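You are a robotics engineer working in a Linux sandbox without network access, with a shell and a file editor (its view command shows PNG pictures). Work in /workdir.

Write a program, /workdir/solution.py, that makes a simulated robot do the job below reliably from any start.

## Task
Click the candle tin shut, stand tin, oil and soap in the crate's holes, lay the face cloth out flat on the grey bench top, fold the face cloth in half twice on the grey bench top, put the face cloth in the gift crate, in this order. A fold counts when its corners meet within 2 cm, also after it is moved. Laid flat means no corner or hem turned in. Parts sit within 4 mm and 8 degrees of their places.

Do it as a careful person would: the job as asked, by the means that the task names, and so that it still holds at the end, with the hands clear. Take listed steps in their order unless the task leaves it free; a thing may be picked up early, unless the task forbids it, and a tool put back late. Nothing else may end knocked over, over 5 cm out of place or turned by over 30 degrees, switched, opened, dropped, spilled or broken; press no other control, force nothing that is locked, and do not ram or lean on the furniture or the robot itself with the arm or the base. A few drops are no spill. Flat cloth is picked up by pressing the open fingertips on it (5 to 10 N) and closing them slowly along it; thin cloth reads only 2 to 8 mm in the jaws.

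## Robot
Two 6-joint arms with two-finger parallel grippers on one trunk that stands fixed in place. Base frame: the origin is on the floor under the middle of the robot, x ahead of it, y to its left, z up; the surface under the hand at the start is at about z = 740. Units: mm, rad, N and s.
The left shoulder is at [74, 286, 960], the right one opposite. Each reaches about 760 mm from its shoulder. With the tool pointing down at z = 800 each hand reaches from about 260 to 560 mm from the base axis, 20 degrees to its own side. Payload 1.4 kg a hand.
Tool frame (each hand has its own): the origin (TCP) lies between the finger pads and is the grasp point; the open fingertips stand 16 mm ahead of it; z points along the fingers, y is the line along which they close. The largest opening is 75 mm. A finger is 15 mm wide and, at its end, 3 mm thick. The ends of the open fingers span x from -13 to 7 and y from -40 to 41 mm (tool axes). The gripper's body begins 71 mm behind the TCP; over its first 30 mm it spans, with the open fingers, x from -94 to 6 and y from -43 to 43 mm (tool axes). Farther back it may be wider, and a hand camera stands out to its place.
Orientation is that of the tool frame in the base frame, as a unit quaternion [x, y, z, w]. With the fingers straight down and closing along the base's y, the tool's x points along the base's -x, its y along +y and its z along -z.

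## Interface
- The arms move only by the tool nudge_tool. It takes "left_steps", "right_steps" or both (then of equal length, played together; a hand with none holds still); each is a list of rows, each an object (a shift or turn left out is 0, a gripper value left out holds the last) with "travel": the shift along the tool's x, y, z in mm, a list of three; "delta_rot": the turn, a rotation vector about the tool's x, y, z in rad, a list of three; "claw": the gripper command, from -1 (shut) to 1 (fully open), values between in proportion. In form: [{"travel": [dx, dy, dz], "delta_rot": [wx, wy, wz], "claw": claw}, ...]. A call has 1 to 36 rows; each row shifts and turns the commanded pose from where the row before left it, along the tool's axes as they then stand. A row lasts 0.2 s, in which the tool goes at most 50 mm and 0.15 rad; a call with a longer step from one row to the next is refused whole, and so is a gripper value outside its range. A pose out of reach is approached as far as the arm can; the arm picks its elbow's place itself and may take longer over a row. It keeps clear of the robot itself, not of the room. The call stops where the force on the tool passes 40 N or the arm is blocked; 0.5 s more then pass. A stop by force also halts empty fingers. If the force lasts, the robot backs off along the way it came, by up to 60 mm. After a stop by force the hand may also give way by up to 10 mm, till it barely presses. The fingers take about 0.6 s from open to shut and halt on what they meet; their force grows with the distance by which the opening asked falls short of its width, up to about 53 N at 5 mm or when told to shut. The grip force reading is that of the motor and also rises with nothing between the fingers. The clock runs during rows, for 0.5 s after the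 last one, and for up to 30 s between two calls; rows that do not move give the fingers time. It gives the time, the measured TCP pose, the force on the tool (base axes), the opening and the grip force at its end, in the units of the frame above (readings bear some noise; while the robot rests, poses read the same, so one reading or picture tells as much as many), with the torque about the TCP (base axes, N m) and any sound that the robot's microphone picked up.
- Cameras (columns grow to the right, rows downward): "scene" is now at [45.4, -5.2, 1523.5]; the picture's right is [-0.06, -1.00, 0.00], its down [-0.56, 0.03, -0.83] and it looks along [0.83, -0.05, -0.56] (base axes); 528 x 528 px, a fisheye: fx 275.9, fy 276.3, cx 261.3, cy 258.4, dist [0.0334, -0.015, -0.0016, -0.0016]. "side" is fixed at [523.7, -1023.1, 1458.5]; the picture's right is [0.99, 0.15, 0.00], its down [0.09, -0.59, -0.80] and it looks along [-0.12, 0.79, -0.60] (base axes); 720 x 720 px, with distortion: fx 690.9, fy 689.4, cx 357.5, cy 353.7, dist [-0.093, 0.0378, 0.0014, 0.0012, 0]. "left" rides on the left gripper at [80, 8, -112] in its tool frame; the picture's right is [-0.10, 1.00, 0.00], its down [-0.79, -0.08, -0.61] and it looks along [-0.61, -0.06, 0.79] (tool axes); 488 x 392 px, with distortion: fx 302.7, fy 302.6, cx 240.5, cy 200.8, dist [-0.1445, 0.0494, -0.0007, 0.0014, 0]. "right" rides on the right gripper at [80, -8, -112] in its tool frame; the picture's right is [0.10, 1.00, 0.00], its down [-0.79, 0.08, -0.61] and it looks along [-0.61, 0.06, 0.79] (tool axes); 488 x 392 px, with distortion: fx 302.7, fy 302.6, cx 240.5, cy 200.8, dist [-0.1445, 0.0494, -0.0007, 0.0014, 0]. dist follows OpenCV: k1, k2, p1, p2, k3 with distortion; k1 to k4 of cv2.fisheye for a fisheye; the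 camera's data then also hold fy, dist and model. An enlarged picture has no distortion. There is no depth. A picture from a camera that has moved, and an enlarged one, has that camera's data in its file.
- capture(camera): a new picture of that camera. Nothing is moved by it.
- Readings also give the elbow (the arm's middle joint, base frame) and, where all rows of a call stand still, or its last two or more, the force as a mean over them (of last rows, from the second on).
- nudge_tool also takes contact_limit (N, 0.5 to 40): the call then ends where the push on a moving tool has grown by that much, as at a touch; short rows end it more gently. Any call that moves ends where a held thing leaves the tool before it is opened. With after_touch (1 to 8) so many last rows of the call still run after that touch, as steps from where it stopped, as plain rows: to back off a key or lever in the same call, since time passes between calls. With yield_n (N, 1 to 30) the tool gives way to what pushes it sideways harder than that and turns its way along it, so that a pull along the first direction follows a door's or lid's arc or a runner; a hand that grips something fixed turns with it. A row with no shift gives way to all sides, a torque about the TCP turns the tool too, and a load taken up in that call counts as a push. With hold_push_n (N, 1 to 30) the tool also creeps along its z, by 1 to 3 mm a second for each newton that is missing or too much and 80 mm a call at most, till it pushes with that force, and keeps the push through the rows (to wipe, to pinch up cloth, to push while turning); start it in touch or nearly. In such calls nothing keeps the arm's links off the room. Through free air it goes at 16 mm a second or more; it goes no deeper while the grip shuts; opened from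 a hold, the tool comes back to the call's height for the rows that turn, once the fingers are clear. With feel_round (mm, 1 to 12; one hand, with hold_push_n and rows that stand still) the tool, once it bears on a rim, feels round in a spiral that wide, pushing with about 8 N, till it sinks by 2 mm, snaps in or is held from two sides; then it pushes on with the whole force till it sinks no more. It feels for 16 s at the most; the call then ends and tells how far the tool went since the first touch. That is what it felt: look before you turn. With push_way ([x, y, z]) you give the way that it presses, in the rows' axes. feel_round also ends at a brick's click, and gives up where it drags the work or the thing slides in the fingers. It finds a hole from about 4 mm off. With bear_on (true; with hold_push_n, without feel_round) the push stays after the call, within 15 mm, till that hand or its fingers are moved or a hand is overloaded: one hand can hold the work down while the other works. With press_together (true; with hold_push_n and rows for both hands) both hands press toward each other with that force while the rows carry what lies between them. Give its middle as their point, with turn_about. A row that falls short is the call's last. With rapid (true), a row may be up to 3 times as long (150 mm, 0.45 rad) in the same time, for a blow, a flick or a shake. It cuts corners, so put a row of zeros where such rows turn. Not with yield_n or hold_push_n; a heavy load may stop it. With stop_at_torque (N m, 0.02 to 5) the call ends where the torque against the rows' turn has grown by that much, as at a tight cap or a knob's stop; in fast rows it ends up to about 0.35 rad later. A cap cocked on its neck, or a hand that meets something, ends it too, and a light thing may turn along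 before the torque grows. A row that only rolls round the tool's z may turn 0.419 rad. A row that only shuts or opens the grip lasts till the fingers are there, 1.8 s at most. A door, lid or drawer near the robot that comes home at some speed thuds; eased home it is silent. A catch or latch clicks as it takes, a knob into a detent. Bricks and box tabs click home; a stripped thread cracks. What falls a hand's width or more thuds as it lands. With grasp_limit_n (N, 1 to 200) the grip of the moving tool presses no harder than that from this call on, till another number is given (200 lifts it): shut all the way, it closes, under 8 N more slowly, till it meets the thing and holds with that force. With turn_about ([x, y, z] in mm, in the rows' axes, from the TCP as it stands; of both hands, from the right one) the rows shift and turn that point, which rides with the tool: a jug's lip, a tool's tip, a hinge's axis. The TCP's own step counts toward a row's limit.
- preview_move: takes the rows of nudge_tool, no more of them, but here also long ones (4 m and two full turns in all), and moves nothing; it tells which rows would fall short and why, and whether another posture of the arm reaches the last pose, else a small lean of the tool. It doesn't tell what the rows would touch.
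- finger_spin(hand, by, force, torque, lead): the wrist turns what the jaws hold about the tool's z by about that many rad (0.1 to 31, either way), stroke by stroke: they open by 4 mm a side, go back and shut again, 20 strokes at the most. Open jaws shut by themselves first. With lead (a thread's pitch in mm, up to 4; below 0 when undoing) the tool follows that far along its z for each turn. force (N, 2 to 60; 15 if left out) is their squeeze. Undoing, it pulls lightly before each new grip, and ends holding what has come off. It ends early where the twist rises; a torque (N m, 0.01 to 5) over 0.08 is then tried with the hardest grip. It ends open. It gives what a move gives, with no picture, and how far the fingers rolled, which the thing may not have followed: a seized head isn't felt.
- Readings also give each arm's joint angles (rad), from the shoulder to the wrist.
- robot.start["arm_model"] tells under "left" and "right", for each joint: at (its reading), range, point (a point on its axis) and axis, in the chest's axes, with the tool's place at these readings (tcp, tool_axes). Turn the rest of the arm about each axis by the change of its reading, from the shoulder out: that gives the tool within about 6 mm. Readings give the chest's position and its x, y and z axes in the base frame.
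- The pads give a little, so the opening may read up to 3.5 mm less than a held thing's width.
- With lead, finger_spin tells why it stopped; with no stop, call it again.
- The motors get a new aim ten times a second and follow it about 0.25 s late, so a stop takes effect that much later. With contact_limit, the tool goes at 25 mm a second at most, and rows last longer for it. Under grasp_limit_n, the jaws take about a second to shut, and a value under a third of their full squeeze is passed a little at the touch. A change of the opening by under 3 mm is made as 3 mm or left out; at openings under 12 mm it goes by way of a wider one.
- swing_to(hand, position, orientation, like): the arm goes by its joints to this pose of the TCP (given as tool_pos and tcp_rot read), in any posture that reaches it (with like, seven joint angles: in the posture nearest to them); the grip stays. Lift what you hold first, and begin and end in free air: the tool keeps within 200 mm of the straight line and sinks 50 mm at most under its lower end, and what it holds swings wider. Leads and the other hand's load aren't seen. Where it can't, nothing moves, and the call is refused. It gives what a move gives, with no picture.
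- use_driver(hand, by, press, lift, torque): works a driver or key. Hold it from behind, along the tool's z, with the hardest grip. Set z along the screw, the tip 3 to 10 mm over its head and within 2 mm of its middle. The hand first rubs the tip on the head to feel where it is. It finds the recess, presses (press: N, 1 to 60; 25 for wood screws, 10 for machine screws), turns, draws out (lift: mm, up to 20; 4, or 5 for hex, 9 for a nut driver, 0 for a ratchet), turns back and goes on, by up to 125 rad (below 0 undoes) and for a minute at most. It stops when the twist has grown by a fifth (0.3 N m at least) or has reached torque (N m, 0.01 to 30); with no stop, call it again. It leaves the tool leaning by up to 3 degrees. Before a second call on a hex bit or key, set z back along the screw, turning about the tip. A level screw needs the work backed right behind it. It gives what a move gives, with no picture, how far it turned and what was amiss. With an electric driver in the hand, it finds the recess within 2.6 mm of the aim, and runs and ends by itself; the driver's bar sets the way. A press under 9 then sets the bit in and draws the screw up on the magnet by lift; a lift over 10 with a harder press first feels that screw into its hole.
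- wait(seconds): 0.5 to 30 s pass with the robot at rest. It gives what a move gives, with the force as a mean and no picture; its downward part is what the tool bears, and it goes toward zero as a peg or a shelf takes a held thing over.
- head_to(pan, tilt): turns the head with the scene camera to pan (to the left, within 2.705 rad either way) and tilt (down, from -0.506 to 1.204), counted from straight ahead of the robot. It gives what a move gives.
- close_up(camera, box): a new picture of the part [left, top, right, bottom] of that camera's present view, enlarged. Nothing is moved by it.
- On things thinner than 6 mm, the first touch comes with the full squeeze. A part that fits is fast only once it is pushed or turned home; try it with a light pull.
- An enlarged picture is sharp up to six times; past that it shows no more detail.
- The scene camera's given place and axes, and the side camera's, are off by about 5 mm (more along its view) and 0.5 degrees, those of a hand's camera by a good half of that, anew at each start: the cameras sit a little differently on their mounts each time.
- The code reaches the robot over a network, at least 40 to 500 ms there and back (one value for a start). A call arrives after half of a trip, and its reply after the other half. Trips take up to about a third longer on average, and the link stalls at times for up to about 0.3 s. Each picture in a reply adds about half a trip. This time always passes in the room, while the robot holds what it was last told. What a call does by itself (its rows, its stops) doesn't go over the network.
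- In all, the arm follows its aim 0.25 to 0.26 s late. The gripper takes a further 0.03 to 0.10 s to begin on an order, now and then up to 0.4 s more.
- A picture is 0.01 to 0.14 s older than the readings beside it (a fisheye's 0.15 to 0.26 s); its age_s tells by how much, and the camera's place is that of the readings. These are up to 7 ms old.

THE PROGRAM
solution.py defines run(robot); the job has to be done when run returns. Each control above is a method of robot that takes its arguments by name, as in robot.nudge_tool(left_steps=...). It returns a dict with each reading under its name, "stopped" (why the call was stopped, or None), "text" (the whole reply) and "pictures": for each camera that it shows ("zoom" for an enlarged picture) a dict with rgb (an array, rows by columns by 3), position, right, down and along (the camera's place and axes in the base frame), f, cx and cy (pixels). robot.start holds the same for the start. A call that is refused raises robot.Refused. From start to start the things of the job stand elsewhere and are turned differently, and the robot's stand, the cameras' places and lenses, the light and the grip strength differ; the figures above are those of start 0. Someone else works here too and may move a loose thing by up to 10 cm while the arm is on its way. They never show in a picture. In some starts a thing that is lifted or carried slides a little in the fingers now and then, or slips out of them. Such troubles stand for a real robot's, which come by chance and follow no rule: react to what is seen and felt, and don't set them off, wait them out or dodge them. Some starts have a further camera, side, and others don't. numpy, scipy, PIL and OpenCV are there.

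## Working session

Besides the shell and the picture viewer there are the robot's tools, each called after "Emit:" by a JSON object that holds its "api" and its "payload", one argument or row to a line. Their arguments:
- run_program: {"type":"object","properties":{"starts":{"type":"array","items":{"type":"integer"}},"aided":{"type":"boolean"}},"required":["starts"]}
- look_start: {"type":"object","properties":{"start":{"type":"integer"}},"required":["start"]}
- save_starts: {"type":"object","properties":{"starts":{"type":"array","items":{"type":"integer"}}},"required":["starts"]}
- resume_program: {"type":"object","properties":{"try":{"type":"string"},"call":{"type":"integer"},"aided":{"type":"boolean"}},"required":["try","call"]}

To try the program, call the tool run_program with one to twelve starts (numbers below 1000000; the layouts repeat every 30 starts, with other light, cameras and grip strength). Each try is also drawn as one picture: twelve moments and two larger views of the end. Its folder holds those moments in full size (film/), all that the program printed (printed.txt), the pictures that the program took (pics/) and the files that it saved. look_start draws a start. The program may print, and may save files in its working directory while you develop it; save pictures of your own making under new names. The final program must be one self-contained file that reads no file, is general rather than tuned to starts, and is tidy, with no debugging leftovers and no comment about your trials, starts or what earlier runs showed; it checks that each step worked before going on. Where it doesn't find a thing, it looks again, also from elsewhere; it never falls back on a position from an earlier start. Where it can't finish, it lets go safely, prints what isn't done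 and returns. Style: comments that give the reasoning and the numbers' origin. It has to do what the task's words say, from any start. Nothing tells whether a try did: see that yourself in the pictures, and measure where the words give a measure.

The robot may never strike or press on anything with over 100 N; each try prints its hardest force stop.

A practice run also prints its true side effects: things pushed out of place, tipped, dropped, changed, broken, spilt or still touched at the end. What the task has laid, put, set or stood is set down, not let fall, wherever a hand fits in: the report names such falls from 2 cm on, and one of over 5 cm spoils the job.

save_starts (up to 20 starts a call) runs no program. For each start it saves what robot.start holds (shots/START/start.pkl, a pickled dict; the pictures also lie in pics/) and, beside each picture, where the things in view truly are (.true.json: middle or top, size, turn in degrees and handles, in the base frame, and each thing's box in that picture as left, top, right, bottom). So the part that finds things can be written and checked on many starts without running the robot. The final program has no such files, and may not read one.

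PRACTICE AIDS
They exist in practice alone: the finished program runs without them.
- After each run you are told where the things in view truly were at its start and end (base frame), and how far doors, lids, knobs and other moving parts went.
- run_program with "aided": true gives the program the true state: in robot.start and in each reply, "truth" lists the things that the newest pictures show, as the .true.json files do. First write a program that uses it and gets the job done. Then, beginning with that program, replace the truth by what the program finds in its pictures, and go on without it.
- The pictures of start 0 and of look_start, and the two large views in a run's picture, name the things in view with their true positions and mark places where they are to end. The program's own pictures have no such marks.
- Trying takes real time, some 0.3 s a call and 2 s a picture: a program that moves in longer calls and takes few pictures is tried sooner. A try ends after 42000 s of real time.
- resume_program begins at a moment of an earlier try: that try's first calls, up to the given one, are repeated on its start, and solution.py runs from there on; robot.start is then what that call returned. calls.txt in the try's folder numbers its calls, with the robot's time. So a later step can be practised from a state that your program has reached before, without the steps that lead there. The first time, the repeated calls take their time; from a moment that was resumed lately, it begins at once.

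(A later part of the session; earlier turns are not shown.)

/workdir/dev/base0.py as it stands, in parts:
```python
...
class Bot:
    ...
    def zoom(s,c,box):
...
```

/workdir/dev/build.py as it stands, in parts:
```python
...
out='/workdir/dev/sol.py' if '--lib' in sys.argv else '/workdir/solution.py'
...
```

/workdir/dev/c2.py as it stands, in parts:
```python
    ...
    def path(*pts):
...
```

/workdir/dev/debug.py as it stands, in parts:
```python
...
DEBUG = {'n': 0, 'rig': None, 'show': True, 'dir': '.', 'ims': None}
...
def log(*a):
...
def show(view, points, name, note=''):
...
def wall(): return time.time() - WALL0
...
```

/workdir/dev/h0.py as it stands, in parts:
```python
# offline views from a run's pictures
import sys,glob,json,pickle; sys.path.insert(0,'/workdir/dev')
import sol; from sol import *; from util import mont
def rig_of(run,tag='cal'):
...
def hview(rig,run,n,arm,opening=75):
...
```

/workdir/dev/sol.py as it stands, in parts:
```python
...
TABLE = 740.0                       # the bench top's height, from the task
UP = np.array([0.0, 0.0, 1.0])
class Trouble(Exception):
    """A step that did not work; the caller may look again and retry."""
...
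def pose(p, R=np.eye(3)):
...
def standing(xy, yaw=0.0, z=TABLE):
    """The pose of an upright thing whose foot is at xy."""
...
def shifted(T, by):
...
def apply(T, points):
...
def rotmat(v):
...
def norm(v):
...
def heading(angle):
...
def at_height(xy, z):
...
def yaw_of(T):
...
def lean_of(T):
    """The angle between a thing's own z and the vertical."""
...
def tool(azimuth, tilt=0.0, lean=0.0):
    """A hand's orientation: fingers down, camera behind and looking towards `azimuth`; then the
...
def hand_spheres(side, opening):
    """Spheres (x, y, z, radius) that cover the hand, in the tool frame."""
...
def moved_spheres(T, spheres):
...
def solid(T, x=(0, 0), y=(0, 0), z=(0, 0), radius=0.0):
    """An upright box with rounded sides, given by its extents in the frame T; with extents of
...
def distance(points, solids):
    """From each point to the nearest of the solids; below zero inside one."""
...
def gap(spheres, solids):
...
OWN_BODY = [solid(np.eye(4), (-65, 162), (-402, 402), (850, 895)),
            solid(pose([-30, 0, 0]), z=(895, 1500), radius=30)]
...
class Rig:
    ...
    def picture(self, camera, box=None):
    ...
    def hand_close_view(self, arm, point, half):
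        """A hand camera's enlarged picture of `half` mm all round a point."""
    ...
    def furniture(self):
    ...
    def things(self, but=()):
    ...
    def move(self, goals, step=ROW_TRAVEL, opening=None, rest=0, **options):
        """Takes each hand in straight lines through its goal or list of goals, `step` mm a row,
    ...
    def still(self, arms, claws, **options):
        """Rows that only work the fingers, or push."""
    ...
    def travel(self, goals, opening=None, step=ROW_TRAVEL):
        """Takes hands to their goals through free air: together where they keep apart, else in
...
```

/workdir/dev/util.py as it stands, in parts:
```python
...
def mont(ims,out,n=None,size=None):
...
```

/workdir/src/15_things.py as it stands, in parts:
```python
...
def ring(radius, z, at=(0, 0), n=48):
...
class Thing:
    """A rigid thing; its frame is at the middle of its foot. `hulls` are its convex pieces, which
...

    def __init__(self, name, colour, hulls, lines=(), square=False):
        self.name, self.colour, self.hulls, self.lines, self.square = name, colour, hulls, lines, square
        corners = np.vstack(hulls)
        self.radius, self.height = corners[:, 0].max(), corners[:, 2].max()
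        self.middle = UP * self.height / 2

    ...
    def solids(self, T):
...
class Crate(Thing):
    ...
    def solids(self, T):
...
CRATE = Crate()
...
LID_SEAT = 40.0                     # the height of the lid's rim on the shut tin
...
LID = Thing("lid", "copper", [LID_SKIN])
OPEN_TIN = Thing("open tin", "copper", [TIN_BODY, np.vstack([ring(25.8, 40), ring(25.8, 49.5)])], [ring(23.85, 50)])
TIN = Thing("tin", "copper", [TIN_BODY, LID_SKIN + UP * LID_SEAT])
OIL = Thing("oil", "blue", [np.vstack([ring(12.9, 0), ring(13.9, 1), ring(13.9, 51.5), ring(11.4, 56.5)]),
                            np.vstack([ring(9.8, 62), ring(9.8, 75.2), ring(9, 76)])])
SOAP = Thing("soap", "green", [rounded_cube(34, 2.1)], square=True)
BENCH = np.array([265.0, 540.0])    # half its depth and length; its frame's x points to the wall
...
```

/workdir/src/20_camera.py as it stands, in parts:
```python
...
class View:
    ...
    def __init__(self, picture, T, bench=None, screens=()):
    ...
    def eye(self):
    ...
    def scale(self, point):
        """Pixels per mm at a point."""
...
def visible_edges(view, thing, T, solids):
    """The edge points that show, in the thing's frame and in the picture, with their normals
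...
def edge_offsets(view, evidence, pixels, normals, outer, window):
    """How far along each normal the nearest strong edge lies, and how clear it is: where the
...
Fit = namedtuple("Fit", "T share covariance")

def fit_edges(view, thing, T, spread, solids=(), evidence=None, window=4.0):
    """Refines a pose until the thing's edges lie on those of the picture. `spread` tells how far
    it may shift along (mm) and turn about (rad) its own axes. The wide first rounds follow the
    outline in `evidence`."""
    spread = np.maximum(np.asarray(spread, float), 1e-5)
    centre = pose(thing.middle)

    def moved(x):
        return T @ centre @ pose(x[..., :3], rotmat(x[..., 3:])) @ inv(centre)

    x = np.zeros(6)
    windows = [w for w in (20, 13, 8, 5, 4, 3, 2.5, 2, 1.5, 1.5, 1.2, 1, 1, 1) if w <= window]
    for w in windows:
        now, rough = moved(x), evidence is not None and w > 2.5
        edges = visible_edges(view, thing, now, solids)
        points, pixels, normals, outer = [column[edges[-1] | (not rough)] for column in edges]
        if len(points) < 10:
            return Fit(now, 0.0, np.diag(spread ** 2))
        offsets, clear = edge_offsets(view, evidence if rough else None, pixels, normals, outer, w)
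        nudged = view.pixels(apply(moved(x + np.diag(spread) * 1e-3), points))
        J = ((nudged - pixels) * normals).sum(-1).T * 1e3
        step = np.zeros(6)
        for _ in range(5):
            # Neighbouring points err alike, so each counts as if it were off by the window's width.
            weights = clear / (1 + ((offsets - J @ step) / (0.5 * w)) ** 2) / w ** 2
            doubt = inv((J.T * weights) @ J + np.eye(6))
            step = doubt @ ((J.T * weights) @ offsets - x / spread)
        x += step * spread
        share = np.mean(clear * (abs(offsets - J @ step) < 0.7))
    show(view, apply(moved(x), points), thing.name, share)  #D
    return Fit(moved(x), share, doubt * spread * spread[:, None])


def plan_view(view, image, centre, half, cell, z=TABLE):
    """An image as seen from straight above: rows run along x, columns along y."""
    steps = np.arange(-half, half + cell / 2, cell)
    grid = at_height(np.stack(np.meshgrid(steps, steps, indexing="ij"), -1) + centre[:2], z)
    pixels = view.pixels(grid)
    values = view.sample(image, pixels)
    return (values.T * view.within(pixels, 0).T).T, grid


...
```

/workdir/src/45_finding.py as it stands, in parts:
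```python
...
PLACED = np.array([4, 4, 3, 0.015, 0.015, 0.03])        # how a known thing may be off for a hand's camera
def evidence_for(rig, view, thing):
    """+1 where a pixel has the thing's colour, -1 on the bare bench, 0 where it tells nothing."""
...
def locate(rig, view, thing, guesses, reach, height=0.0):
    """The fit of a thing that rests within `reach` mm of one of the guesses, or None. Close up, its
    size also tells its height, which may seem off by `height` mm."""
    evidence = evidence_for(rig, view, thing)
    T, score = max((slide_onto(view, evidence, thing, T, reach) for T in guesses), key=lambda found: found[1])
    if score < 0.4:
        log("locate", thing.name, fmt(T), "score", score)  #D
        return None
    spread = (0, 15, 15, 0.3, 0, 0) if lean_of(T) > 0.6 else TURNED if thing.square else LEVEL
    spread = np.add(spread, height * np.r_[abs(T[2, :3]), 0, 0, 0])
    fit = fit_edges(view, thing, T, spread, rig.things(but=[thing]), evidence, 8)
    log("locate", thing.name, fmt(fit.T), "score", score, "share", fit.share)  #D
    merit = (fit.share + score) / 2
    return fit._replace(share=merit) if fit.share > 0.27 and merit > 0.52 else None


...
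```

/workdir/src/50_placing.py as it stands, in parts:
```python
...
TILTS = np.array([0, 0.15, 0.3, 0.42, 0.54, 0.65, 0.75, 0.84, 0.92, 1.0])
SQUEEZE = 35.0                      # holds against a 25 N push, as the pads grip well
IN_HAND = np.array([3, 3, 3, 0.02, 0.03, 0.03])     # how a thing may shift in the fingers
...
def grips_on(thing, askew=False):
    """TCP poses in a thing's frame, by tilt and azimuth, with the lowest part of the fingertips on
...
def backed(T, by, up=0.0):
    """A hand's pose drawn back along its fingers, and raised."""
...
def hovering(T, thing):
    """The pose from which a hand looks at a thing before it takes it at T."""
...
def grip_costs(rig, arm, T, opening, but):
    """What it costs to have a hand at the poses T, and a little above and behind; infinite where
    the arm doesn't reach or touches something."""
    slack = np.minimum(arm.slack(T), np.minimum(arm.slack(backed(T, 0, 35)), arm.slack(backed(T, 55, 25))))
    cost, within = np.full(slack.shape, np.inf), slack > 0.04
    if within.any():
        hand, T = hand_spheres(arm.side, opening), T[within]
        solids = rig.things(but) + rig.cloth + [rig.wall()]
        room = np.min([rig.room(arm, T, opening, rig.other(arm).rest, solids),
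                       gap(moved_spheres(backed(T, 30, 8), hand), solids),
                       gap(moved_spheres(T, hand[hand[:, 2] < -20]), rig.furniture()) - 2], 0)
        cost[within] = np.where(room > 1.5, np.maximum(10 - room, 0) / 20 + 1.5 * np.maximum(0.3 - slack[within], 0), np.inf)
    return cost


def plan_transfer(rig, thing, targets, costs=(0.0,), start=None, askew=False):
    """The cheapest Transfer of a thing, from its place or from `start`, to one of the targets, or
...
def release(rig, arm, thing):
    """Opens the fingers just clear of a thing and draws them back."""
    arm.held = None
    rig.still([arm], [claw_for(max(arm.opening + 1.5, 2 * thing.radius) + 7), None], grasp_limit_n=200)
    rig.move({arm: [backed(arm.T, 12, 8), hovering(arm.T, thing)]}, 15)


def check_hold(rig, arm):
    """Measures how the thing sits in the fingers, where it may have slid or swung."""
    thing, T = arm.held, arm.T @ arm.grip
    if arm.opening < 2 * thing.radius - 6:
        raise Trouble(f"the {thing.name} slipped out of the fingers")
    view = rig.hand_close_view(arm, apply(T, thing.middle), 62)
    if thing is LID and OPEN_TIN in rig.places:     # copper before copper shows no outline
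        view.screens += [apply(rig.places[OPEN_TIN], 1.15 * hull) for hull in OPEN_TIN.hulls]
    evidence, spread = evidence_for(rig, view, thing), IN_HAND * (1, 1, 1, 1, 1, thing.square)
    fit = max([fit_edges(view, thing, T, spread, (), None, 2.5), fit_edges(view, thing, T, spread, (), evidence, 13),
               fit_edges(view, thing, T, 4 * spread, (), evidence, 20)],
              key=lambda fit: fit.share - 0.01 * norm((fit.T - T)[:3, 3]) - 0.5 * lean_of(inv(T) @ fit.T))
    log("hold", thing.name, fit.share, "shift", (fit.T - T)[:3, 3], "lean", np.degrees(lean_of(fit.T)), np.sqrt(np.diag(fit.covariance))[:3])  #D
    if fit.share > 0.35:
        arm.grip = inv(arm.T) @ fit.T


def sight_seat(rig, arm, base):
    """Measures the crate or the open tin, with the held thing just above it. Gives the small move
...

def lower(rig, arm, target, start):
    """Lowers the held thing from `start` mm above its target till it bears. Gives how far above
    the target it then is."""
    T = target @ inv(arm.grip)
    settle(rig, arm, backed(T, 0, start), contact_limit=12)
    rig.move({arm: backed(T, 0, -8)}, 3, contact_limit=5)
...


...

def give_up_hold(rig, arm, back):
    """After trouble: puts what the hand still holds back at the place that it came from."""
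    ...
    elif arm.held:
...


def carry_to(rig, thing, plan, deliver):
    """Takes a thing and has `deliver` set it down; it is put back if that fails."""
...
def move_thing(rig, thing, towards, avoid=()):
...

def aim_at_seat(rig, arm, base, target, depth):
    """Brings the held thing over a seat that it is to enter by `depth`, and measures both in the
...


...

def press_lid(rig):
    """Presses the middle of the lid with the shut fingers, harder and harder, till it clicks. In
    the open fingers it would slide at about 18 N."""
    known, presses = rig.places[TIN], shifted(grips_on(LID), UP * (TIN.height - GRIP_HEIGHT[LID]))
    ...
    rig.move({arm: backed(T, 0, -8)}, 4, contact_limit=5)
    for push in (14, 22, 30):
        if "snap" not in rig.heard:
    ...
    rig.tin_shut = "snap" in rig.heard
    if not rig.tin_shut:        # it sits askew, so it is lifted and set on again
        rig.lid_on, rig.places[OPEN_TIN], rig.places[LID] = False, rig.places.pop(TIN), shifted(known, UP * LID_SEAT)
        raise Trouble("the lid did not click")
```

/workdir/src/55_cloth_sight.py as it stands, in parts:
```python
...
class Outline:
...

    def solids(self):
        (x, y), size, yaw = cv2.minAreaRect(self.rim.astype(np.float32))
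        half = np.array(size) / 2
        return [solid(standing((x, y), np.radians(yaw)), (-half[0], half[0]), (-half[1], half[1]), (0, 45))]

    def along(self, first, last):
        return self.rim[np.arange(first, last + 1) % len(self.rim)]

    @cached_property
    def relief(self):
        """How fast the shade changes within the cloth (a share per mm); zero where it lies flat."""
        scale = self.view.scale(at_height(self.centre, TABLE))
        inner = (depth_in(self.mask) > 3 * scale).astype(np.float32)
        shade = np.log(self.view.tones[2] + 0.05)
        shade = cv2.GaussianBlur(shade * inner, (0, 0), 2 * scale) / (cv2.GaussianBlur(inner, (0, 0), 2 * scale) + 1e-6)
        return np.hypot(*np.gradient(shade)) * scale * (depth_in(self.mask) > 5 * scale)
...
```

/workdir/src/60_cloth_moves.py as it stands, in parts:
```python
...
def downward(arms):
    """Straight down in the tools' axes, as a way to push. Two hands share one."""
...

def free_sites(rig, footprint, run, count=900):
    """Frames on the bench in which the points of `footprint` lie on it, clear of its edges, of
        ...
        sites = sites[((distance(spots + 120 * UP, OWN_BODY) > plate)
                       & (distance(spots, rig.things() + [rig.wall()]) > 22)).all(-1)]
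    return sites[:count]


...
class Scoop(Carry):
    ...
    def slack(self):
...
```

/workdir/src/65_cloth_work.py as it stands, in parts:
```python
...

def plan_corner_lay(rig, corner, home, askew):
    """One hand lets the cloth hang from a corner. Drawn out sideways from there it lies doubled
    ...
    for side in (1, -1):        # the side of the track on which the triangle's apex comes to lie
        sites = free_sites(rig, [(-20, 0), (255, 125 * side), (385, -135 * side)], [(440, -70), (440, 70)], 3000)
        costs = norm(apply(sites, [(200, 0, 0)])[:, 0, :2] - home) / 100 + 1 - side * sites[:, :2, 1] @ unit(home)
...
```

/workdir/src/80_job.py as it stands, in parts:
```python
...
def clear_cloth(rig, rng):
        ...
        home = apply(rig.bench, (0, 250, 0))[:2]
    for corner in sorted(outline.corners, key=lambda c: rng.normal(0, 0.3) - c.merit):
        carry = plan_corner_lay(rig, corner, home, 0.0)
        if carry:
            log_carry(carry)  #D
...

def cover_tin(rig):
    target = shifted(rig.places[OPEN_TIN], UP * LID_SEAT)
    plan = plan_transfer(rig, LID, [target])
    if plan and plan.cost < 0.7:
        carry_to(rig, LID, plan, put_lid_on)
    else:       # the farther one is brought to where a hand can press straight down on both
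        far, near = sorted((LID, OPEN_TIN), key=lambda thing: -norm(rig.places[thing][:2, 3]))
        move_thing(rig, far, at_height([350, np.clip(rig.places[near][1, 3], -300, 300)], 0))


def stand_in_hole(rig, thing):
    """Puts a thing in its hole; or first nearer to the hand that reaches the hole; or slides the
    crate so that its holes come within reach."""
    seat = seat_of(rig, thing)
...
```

```bash
cd /workdir && cat > dev/ed.py <<'E'
def sub(f,a,b,n=1):
    f='/workdir/'+f; s=open(f).read(); assert s.count(a)>=1,(f,a); open(f,'w').write(s.replace(a,b) if n==0 else s.replace(a,b,n))
def cut(f,a,b,new):
    """replace from the start of a up to the start of b (None: the end)"""
    f='/workdir/'+f; s=open(f).read(); i=s.index(a); j=len(s) if b is None else s.index(b,i+1); open(f,'w').write(s[:i]+new+s[j:])
E
python3 - <<'E'
import sys; sys.path.insert(0,'dev'); from ed import *
f='src/15_things.py'
sub(f,'''    def __init__(self, name, colour, hulls, lines=(), square=False):
        self.name, self.colour, self.hulls, self.lines, self.square = name, colour, hulls, lines, square
''','''    def __init__(self, name, colour, hulls, lines=(), square=False, glass=False):
        self.name, self.colour, self.hulls, self.lines = name, colour, hulls, lines
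        self.square, self.glass = square, glass
''')
cut(f,'OIL = Thing','SOAP = Thing','''OIL = Thing("oil", "blue", [np.vstack([ring(12.8, 0), ring(13.8, 1), ring(13.8, 51), ring(8.3, 60)]),
                            np.vstack([ring(9.65, 62), ring(9.65, 75.1), ring(8.8, 76)])], glass=True)
''')
f='src/20_camera.py'
cut(f,'def fit_edges','def plan_view','''def fit_edges(view, thing, T, spread, solids=(), evidence=None, window=4.0):
    """Refines a pose until the thing's edges lie on those of the picture. `spread` tells how far
    it may shift along (mm) and turn about (rad) its own axes. The wide first rounds follow the
    outline in `evidence`. Glass mirrors the bench at its foot and along its sides, so there only
    the upper part's colour counts, and the outline may seem 0.3 mm wider or narrower."""
    spread = np.maximum(np.r_[spread, 0.3 if thing.glass else 0], 1e-5)
    centre = pose(thing.middle)

    def moved(x):
        return T @ centre @ pose(x[..., :3], rotmat(x[..., 3:6])) @ inv(centre)

    x = np.zeros(7)
    windows = [w for w in (20, 13, 8, 5, 4, 3, 2.5, 2, 1.5, 1.5, 1.2, 1, 1, 1) if w <= window]
    for w in windows:
        now, rough = moved(x), evidence is not None and w > 2.5
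        points, _, _, outer = edges = visible_edges(view, thing, now, solids)
        keep = outer & (points[:, 2] > 40 * thing.glass - 1) | (not rough)
        points, pixels, normals, outer = [column[keep] for column in edges]
        if len(points) < 10:
            return Fit(now, 0.0, np.diag(spread[:6] ** 2))
        offsets, clear = edge_offsets(view, evidence if rough else None, pixels, normals, outer, w)
        nudged = view.pixels(apply(moved(x + np.diag(spread) * 1e-3), points))
        J = ((nudged - pixels) * normals).sum(-1).T * 1e3
        J[:, 6] = spread[6] * view.scale(now[:3, 3]) * outer
        offsets -= J[:, 6] * x[6] / spread[6]
        step = np.zeros(7)
        for _ in range(5):
            # Neighbouring points err alike, so each counts as if it were off by the window's width.
            weights = clear / (1 + ((offsets - J @ step) / (0.5 * w)) ** 2) / w ** 2 / (1 + 5 * thing.glass)
            doubt = inv((J.T * weights) @ J + np.eye(7))
            step = doubt @ ((J.T * weights) @ offsets - x / spread)
        x += step * spread
        share = np.mean(clear * (abs(offsets - J @ step) < 0.7))
    show(view, apply(moved(x), points), thing.name, share)  #D
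    return Fit(moved(x), share, (doubt * spread * spread[:, None])[:6, :6])


''')
f='src/45_finding.py'
sub(f,'''    spread = np.add(spread, height * np.r_[abs(T[2, :3]), 0, 0, 0])
''','''    spread = np.add(spread, height * np.r_[abs(T[2, :3]), 0, 0, 0])
''')
f='src/55_cloth_sight.py'
cut(f,'    def solids(self):','    def along(','''    def solids(self):
        """Boxes round five slices of it: a low skirt each, and a core as high as a loose heap."""
        _, size, yaw = cv2.minAreaRect(self.rim.astype(np.float32))
        frame = standing(self.centre, np.radians(yaw + 90 * (size[1] > size[0])))
        x, y, _ = apply(inv(frame), at_height(self.rim, TABLE)).T
        cuts, boxes = np.linspace(x.min(), x.max(), 6), []
        for low, high in zip(cuts, cuts[1:]):
            across = y[(x >= low - 1) & (x <= high + 1)]
            boxes.append(solid(frame, (low, high), (across.min(), across.max()), (0, 16)))
            if np.ptp(across) > 36:
                boxes.append(solid(frame, np.clip((low, high), cuts[0] + 15, cuts[-1] - 15),
                                   (across.min() + 15, across.max() - 15), (0, 45)))
        return boxes

''')
f='src/50_placing.py'
sub(f,'SQUEEZE = 35.0                      # holds against a 25 N push, as the pads grip well','SQUEEZE = 45.0                      # holds against a push of about 22 N')
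sub(f,'''                       gap(moved_spheres(backed(T, 30, 8), hand), solids),
''','''                       gap(moved_spheres(backed(T, 30, 8), hand), solids),
                       gap(moved_spheres(backed(T, 50, 12), hand), OWN_BODY) - 15,
''')
sub(f,'''    rig.move({arm: [backed(arm.T, 12, 8), hovering(arm.T, thing)]}, 15)
''','''    T = arm.T
    if rig.move({arm: [backed(T, 12, 8), hovering(T, thing)]}, 15):
        rig.move({arm: backed(T, 12, thing.height + 15)}, 15)
''')
cut(f,'    evidence, spread = evidence_for(rig, view, thing), IN_HAND','    log("hold"','''    evidence, spread = evidence_for(rig, view, thing), IN_HAND * (1, 1, 1, 1, 1, thing.square)
    fit = max([fit_edges(view, thing, T, spread, (), None, 2.5), fit_edges(view, thing, T, spread, (), evidence, 13),
               fit_edges(view, thing, T, spread * (3, 1, 3, 1, 5, 1), (), evidence, 20)],
              key=lambda fit: fit.share - 0.015 * norm((fit.T - T)[:3, 3]) - lean_of(inv(T) @ fit.T))
''')
cut(f,'def lower(','def give_up_hold','''def lower(rig, arm, target):
    """Lowers the held thing onto its target till it bears. Gives how far above the target it then is."""
    T = target @ inv(arm.grip)
    rig.move({arm: backed(T, 0, -8)}, 3, contact_limit=5)
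    log("lowered", arm.held.name, (arm.T - T)[:3, 3], arm.force, rig.heard)  #D
    return (arm.T - T)[2, 3]


def set_down(rig, arm, target):
    """Stands the held thing on the bench and lets go."""
    thing = arm.held
    rig.travel({arm: backed(target @ inv(arm.grip), 10, 30)})
    check_hold(rig, arm)
    rig.move({arm: backed(target @ inv(arm.grip), 0, 9)}, 10, contact_limit=12)
    lower(rig, arm, target)
    rig.places[thing] = standing((arm.T @ arm.grip)[:2, 3], yaw_of(arm.T @ arm.grip))
    release(rig, arm, thing)


''')
cut(f,'def aim_at_seat','def press_lid','''def entries(rig, arm, target, mouth):
    """Ways into a seat whose mouth lies so far above the target, the roomiest first. Its play is
    under 1 mm, less than the arm's error. So the thing is tipped by 9 degrees, its low edge is
    dipped 3 mm clear of the rim and slid against it, and then it is righted."""
    thing, ways = arm.held, []
    slant = np.sqrt(2) if thing.square else 1.0
    reach, deep = slant * thing.radius, 0.3 * slant * thing.radius
    clear, snug = (3.0, -1.5) if thing is LID else (-3.0 * slant, 2.5 * slant)      # a lid goes round its neck
    for low in at_height(heading(np.pi / 4 + np.arange(4) * np.pi / 2), 0):
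        keys = [(clear, -9, 0.15), (clear, -3, 0.15), (clear, 0.5 * deep + 1, 0.15), (snug, 0.7 * deep + 1, 0.15),
                (snug, 0.8 * deep + 1, 0.07), (snug / 2, 0.8 * deep + 1, 0)]
        way = np.array([target @ pose((reach + out) * low + (mouth - dip) * UP, rotmat(tip * np.cross(UP, low)))
                        @ pose(-reach * low) @ inv(arm.grip) for out, dip, tip in keys])
        hand = moved_spheres(way, hand_spheres(arm.side, arm.opening))
        room = min(gap(hand, rig.things(but=[OPEN_TIN]) + rig.furniture()).min(), gap(hand, OWN_BODY).min() - 12, 8)
        ways.append((min(room / 8, arm.slack(way).min() / 0.15), way))
    ways.sort(key=lambda pair: -pair[0])
    return [way for ease, way in ways if ease > 0.05] or [backed(target @ inv(arm.grip), 0, mouth + 6)[None].repeat(2, 0)]


def put_in(rig, arm, base, target, mouth):
    """Sets the held thing into its seat on the crate or the open tin. Both are measured in the same
    hand's pictures, so that the arm's errors drop out. Gives the target as seen."""
    for attempt in range(4):
        over = backed(target @ inv(arm.grip), 45, mouth + 10)
        rig.travel({arm: over}) if attempt == 0 else rig.move({arm: [backed(arm.T, 3, 22), over]}, 15)
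        check_hold(rig, arm)
        seen = sight_seat(rig, arm, base) @ target
        seen = shifted(seen, DEBUG.get("miss", 0) * at_height(heading(7.0 * now()), 0))  #D
        ways = entries(rig, arm, seen, mouth)
        way = ways[attempt % len(ways)]
        rig.move({arm: [backed(way[0], 8, 8), way[0]]}, 15)
        if not rig.move({arm: way[1:]}, 1.6, contact_limit=15):
            log("entered", len(ways), (arm.T - way[-1])[:3, 3], arm.force)  #D
            if lower(rig, arm, shifted(seen, (arm.T @ arm.grip - seen)[:3, 3] * (1, 1, 0))) < 5:
                return seen
    raise Trouble(f"the {arm.held.name} did not go into its place")


def insert(rig, arm, target):
    """Stands the held thing in its hole, and looks that it is there."""
    thing = arm.held
    seen = put_in(rig, arm, CRATE, target, CRATE.BLOCK_TOP - CRATE.FLOOR)
    release(rig, arm, thing)
    view, others = rig.hand_close_view(arm, apply(seen, thing.middle), 62), rig.things(but=[CRATE])
    others += CRATE.solids(seen @ inv(target) @ rig.places[CRATE])
    fit = max([fit_edges(view, thing, seen, PLACED / 2, others, evidence, window)
               for evidence, window in ((None, 4), (evidence_for(rig, view, thing), 13))], key=lambda fit: fit.share)
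    log("seated", thing.name, fit.share, (fit.T - seen)[:3, 3], np.degrees(lean_of(fit.T)))  #D
    if fit.share < 0.3 or norm((fit.T - seen)[:3, 3]) > 11:
        raise Trouble(f"the {thing.name} is not seen standing in its hole")
    rig.places[thing] = target


def put_lid_on(rig, arm, target):
    """Sets the held lid on the tin, and pushes it home as hard as the fingers hold it."""
    rig.heard = ""
    put_in(rig, arm, OPEN_TIN, target, OPEN_TIN.height - LID_SEAT)
    T = arm.T
    for push in (11, 18):
        if "snap" not in rig.heard:
            rig.still([arm], [None] * 9, hold_push_n=push, push_way=downward([arm]))
            log("pushed", push, (arm.T - T)[:3, 3], arm.force, rig.heard)  #D
    rig.move({arm: T}, 5)
    rig.lid_on, rig.tin_shut, rig.places[TIN] = True, "snap" in rig.heard, rig.places.pop(OPEN_TIN)
    release(rig, arm, LID)


''')
sub(f,'''till it clicks. In
    the open fingers it would slide at about 18 N."""''','''till it clicks."""''')
sub(f,'for push in (14, 22, 30):','for push in (19, 25, 30):')
cut(f,'''    if not rig.tin_shut:        # it sits askew''',None,'''    if not rig.tin_shut:
        raise Trouble("the lid did not click")
''')
f='src/80_job.py'
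cut(f,'def cover_tin','def stand_in_hole','''def cover_tin(rig):
    """Puts the lid on the tin; or first brings the one that is the harder to reach nearer."""
    places = {LID: rig.places[LID], OPEN_TIN: shifted(rig.places[OPEN_TIN], UP * LID_SEAT)}
    plan = plan_transfer(rig, LID, [places[OPEN_TIN]])
    if plan and plan.cost < 0.75:
        return carry_to(rig, LID, plan, put_lid_on)
    plans = {thing: plan_transfer(rig, LID, [T], start=shifted(places[LID], UP * 100)) if thing is OPEN_TIN
             else plan_transfer(rig, LID, [shifted(T, UP * 100)]) for thing, T in places.items()}
    easy, hard = sorted(places, key=lambda thing: plans[thing].cost if plans[thing] else np.inf)
    move_thing(rig, hard, at_height([350, np.clip(places[easy][1, 3], -300, 300)], 0))


''')
E
python3 - <<'E'
import sys; sys.path.insert(0,'/workdir/dev'); from ed import *
f='src/80_job.py'
cut(f,'''    plans = {thing: plan_transfer''','''    easy, hard''','''    aloft = {thing: shifted(T, UP * 80) for thing, T in places.items()}
    plans = {LID: plan_transfer(rig, LID, [aloft[LID]]),
             OPEN_TIN: plan_transfer(rig, LID, [places[OPEN_TIN]], start=aloft[OPEN_TIN])}
''')
# clearance for the cloth when it is only cleared away
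sub('src/60_cloth_moves.py','def free_sites(rig, footprint, run, count=900):','def free_sites(rig, footprint, run, count=900, clearance=22):')
sub('src/60_cloth_moves.py','''                       & (distance(spots, rig.things() + [rig.wall()]) > 22)).all(-1)]''','''                       & (distance(spots, [rig.wall()]) > 22) & (distance(spots, rig.things()) > clearance)).all(-1)]''')
sub('src/65_cloth_work.py','def plan_corner_lay(rig, corner, home, askew):','def plan_corner_lay(rig, corner, home, askew, clearance=22):')
sub('src/65_cloth_work.py','[(440, -70), (440, 70)], 3000)','[(440, -70), (440, 70)], 3000, clearance)')
cut(f,'''    for corner in sorted(outline.corners, key=lambda c: rng.normal(0, 0.3)''','''        if carry:''','''    corners = sorted(outline.corners, key=lambda c: rng.normal(0, 0.3) - c.merit)[:5]
    for clearance, corner in product((80, 45, 22), corners):
        carry = plan_corner_lay(rig, corner, home, 0.0, clearance)
''')
E
cd /workdir && python3 dev/build.py --lib && python3 - <<'E'
import sys; sys.path.insert(0,'/workdir/dev')
from h0 import *
def hz(run): return [int(f.split('/')[-1][:3]) for f in sorted(glob.glob(f'runs/{run}/pics/*zoom.png')) if cv2.imread(f).shape[0]==392]
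print(hz('029_start3')[-22:])
# own body gaps of the refused hover in start 24
rig=rig_of('029_start24'); arm=rig.arms[1]; T=pose([323.4-2+3.6,26.8+3.6-4.2,798.9+1.8+2.6],tool(np.radians(16.4),np.radians(37.2)))
for P in (backed(shifted(T,(-1.6,.6,-4.4)),45,20),hovering(T,LID),backed(T,12,8)): print('gap',gap(moved_spheres(P,hand_spheres(-1,62.)),OWN_BODY),arm.slack(P))
run='029_start0'; rig=rig_of(run); arm=rig.arms[1]; v=hview(rig,run,171,1,75); locate(rig,v,OIL,[rig.places[OIL]],20,4); print(rig.places[OIL][:2,3])
for run,ns,k,az,tl in (('029_start0',(178,180),8,0,0),('029_start3',(hz('029_start3')[-19],hz('029_start3')[-18]),0,0,0)):
    rig=rig_of(run); arm=rig.arms[1]; rig.places.pop(OIL); arm.held=OIL; arm.grip=inv(grips_on(OIL)[7 if k else 0,0])
    for n in ns:
        v=hview(rig,run,n,1,26.6); rig.hand_close_view=lambda *a:v; check_hold(rig,arm)
mont(sol.DEBUG['ims'],'dev/m1.png',4,390)
E
```

```text
/workdir/dev/sol.py 2653 lines
[72, 89, 99, 106, 109, 110, 118, 125, 132, 135, 136, 148, 160, 166, 169, 170, 177, 184, 190, 193, 194, 206]
gap -13.253735514695379 0.9914025267070286
gap -11.017600962310155 0.987470098761738
gap 6.672410624091583 1.007920156995437
   0.0 locate oil [ 438.2 -227.3  740.5] [-0.1  0. ] score 0.96 share 0.38
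[ 434.5 -228. ]
   0.0 hold oil 0.44 shift [-3.4  0.3  3.3] lean 1.27 [2.4 0.2 0.2]
   0.0 hold oil 0.71 shift [-4.2 -0.7 -0.4] lean 2.13 [0.9 0.1 0.1]
   0.0 hold oil 0.06 shift [-0.5 -0.2 -0.5] lean 0.21 [1.5 0.3 1.9]
   0.0 hold oil 0.13 shift [-0.  -2.3 -1.7] lean 1.14 [3.3 0.5 4.8]
```

View /workdir/dev/m1.png

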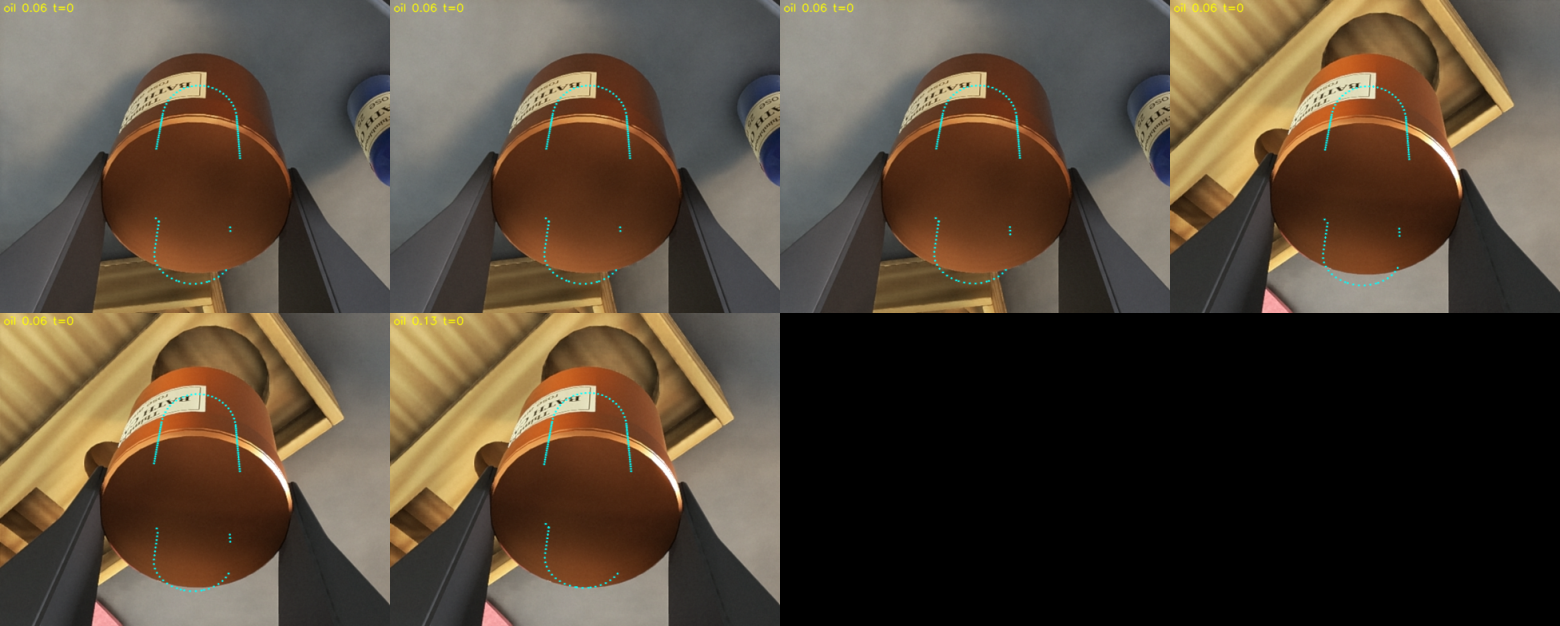

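```bash
cd /workdir && wc -l src/* && cat dev/r1.py && cat dev/common.py && cat src/80_job.py
```

```text
   252 src/10_geometry.py
    93 src/15_things.py
   308 src/20_camera.py
   294 src/30_robot.py
   169 src/40_survey.py
   150 src/45_finding.py
   295 src/50_placing.py
   136 src/52_crate.py
   163 src/55_cloth_sight.py
   306 src/60_cloth_moves.py
   289 src/65_cloth_work.py
    79 src/80_job.py
  2534 total
def report(rig):
    G=gauge(rig)
    for n,th in (('candle tin',TIN),('candle tin',OPEN_TIN),('bottle',OIL),('cube',SOAP),('lid',LID)):
        t=true_thing(rig.truth,n)
        if t and th in rig.places: log('   true',th.name,(G@standing(t['centre'],0))[:2,3]-rig.places[th][:2,3],t['foot_top_z'],t['tilt'])
def run(robot):
    DEBUG['wall']=1100
    rig=Rig(robot); survey(rig); rng=np.random.default_rng(0)
    look_round(rig,loose_things(rig)); report(rig); cp(rig,'cal')
    fill_crate(rig,rng); cp(rig,'filled'); restore_crate(rig); print('done',rig.time,wall())
def place_items(rig):
    G=gauge(rig)
    for n,th in (('candle tin',OPEN_TIN),('bottle',OIL),('cube',SOAP),('lid',LID)):
        t=true_thing(rig.start['truth'],n)
        if t: rig.places[th]=G@standing(t['centre'],np.radians(t['yaw']))
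def cp(rig,tag,**kw): rig.park(); rig.note(rig.robot.wait(seconds=.5)); gauge(rig); checkpoint(rig,tag,tc=DEBUG['tc'],**kw)


# ------------------------------------------------------------------ the job

def loose_things(rig):
    return [OIL, SOAP] + ([TIN] if rig.lid_on else [OPEN_TIN, LID])


def clear_cloth(rig, rng):
    """Carries the cloth away from the crate and the small things, lifting it straight up from them."""
    outline = look_at_cloth(rig)
    try:
        home = apply(flat_sites(rig)[0][0], (135, 0, 0))[:2]
    except Trouble:
        home = apply(rig.bench, (0, 250, 0))[:2]
    corners = sorted(outline.corners, key=lambda c: rng.normal(0, 0.3) - c.merit)[:5]
    for clearance, corner in product((80, 45, 22), corners):
        carry = plan_corner_lay(rig, corner, home, 0.0, clearance)
        if carry:
            log_carry(carry)  #D
            return carry.run((0, 14, 0))
    raise Trouble("the cloth cannot be moved out of the way")


def cover_tin(rig):
    """Puts the lid on the tin; or first brings the one that is the harder to reach nearer."""
    places = {LID: rig.places[LID], OPEN_TIN: shifted(rig.places[OPEN_TIN], UP * LID_SEAT)}
    plan = plan_transfer(rig, LID, [places[OPEN_TIN]])
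    if plan and plan.cost < 0.75:
        return carry_to(rig, LID, plan, put_lid_on)
    aloft = {thing: shifted(T, UP * 80) for thing, T in places.items()}
    plans = {LID: plan_transfer(rig, LID, [aloft[LID]]),
             OPEN_TIN: plan_transfer(rig, LID, [places[OPEN_TIN]], start=aloft[OPEN_TIN])}
    easy, hard = sorted(places, key=lambda thing: plans[thing].cost if plans[thing] else np.inf)
    move_thing(rig, hard, at_height([350, np.clip(places[easy][1, 3], -300, 300)], 0))


def stand_in_hole(rig, thing):
    """Puts a thing in its hole; or first nearer to the hand that reaches the hole; or slides the
    crate so that its holes come within reach."""
    seat = seat_of(rig, thing)
    plan = plan_transfer(rig, thing, [seat])
    side = min((1, -1), key=lambda side: norm(seat[:3, 3] - arm_base(side)))
    handy = arm_base(side) + 330 * unit(seat[:3, 3] - arm_base(side))
    fresh = plan_transfer(rig, thing, [seat], start=standing(handy, bearing(handy - arm_base(side)), TABLE + 100))
    if plan and (not fresh or plan.cost < fresh.cost + 0.6):
        carry_to(rig, thing, plan, insert)
    elif fresh:
        move_thing(rig, thing, handy)
    else:
        goals = nearby_crates(rig)
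        holes = [HOLES[other.name] for other in (TIN, OIL, SOAP) if not is_seated(rig, other)]
        slide_crate(rig, goals, beyond_reach(goals, holes, 600) / 25)


def fill_crate(rig, rng):
    """Shuts the tin and stands the three things in their holes. Each round looks afresh and does
    the next thing that is needed, so whatever went wrong or was moved is simply done again."""
    last = None
    for _ in range(24):
        try:
            missing = look_round(rig, loose_things(rig))
            todo = [thing for thing in (TIN, OIL, SOAP) if not is_seated(rig, thing)]
            if not todo:
                return
            if missing or isinstance(last, NoWay):
                last = None
                clear_cloth(rig, rng)
            elif not rig.lid_on:
                cover_tin(rig)
            elif not rig.tin_shut:
                press_lid(rig)
            else:
                stand_in_hole(rig, todo[0])
        except Trouble as trouble:
            log("trouble", trouble)  #D
            last = trouble
        budget()  #D
    raise last or Trouble("the things are not all in their holes")
```

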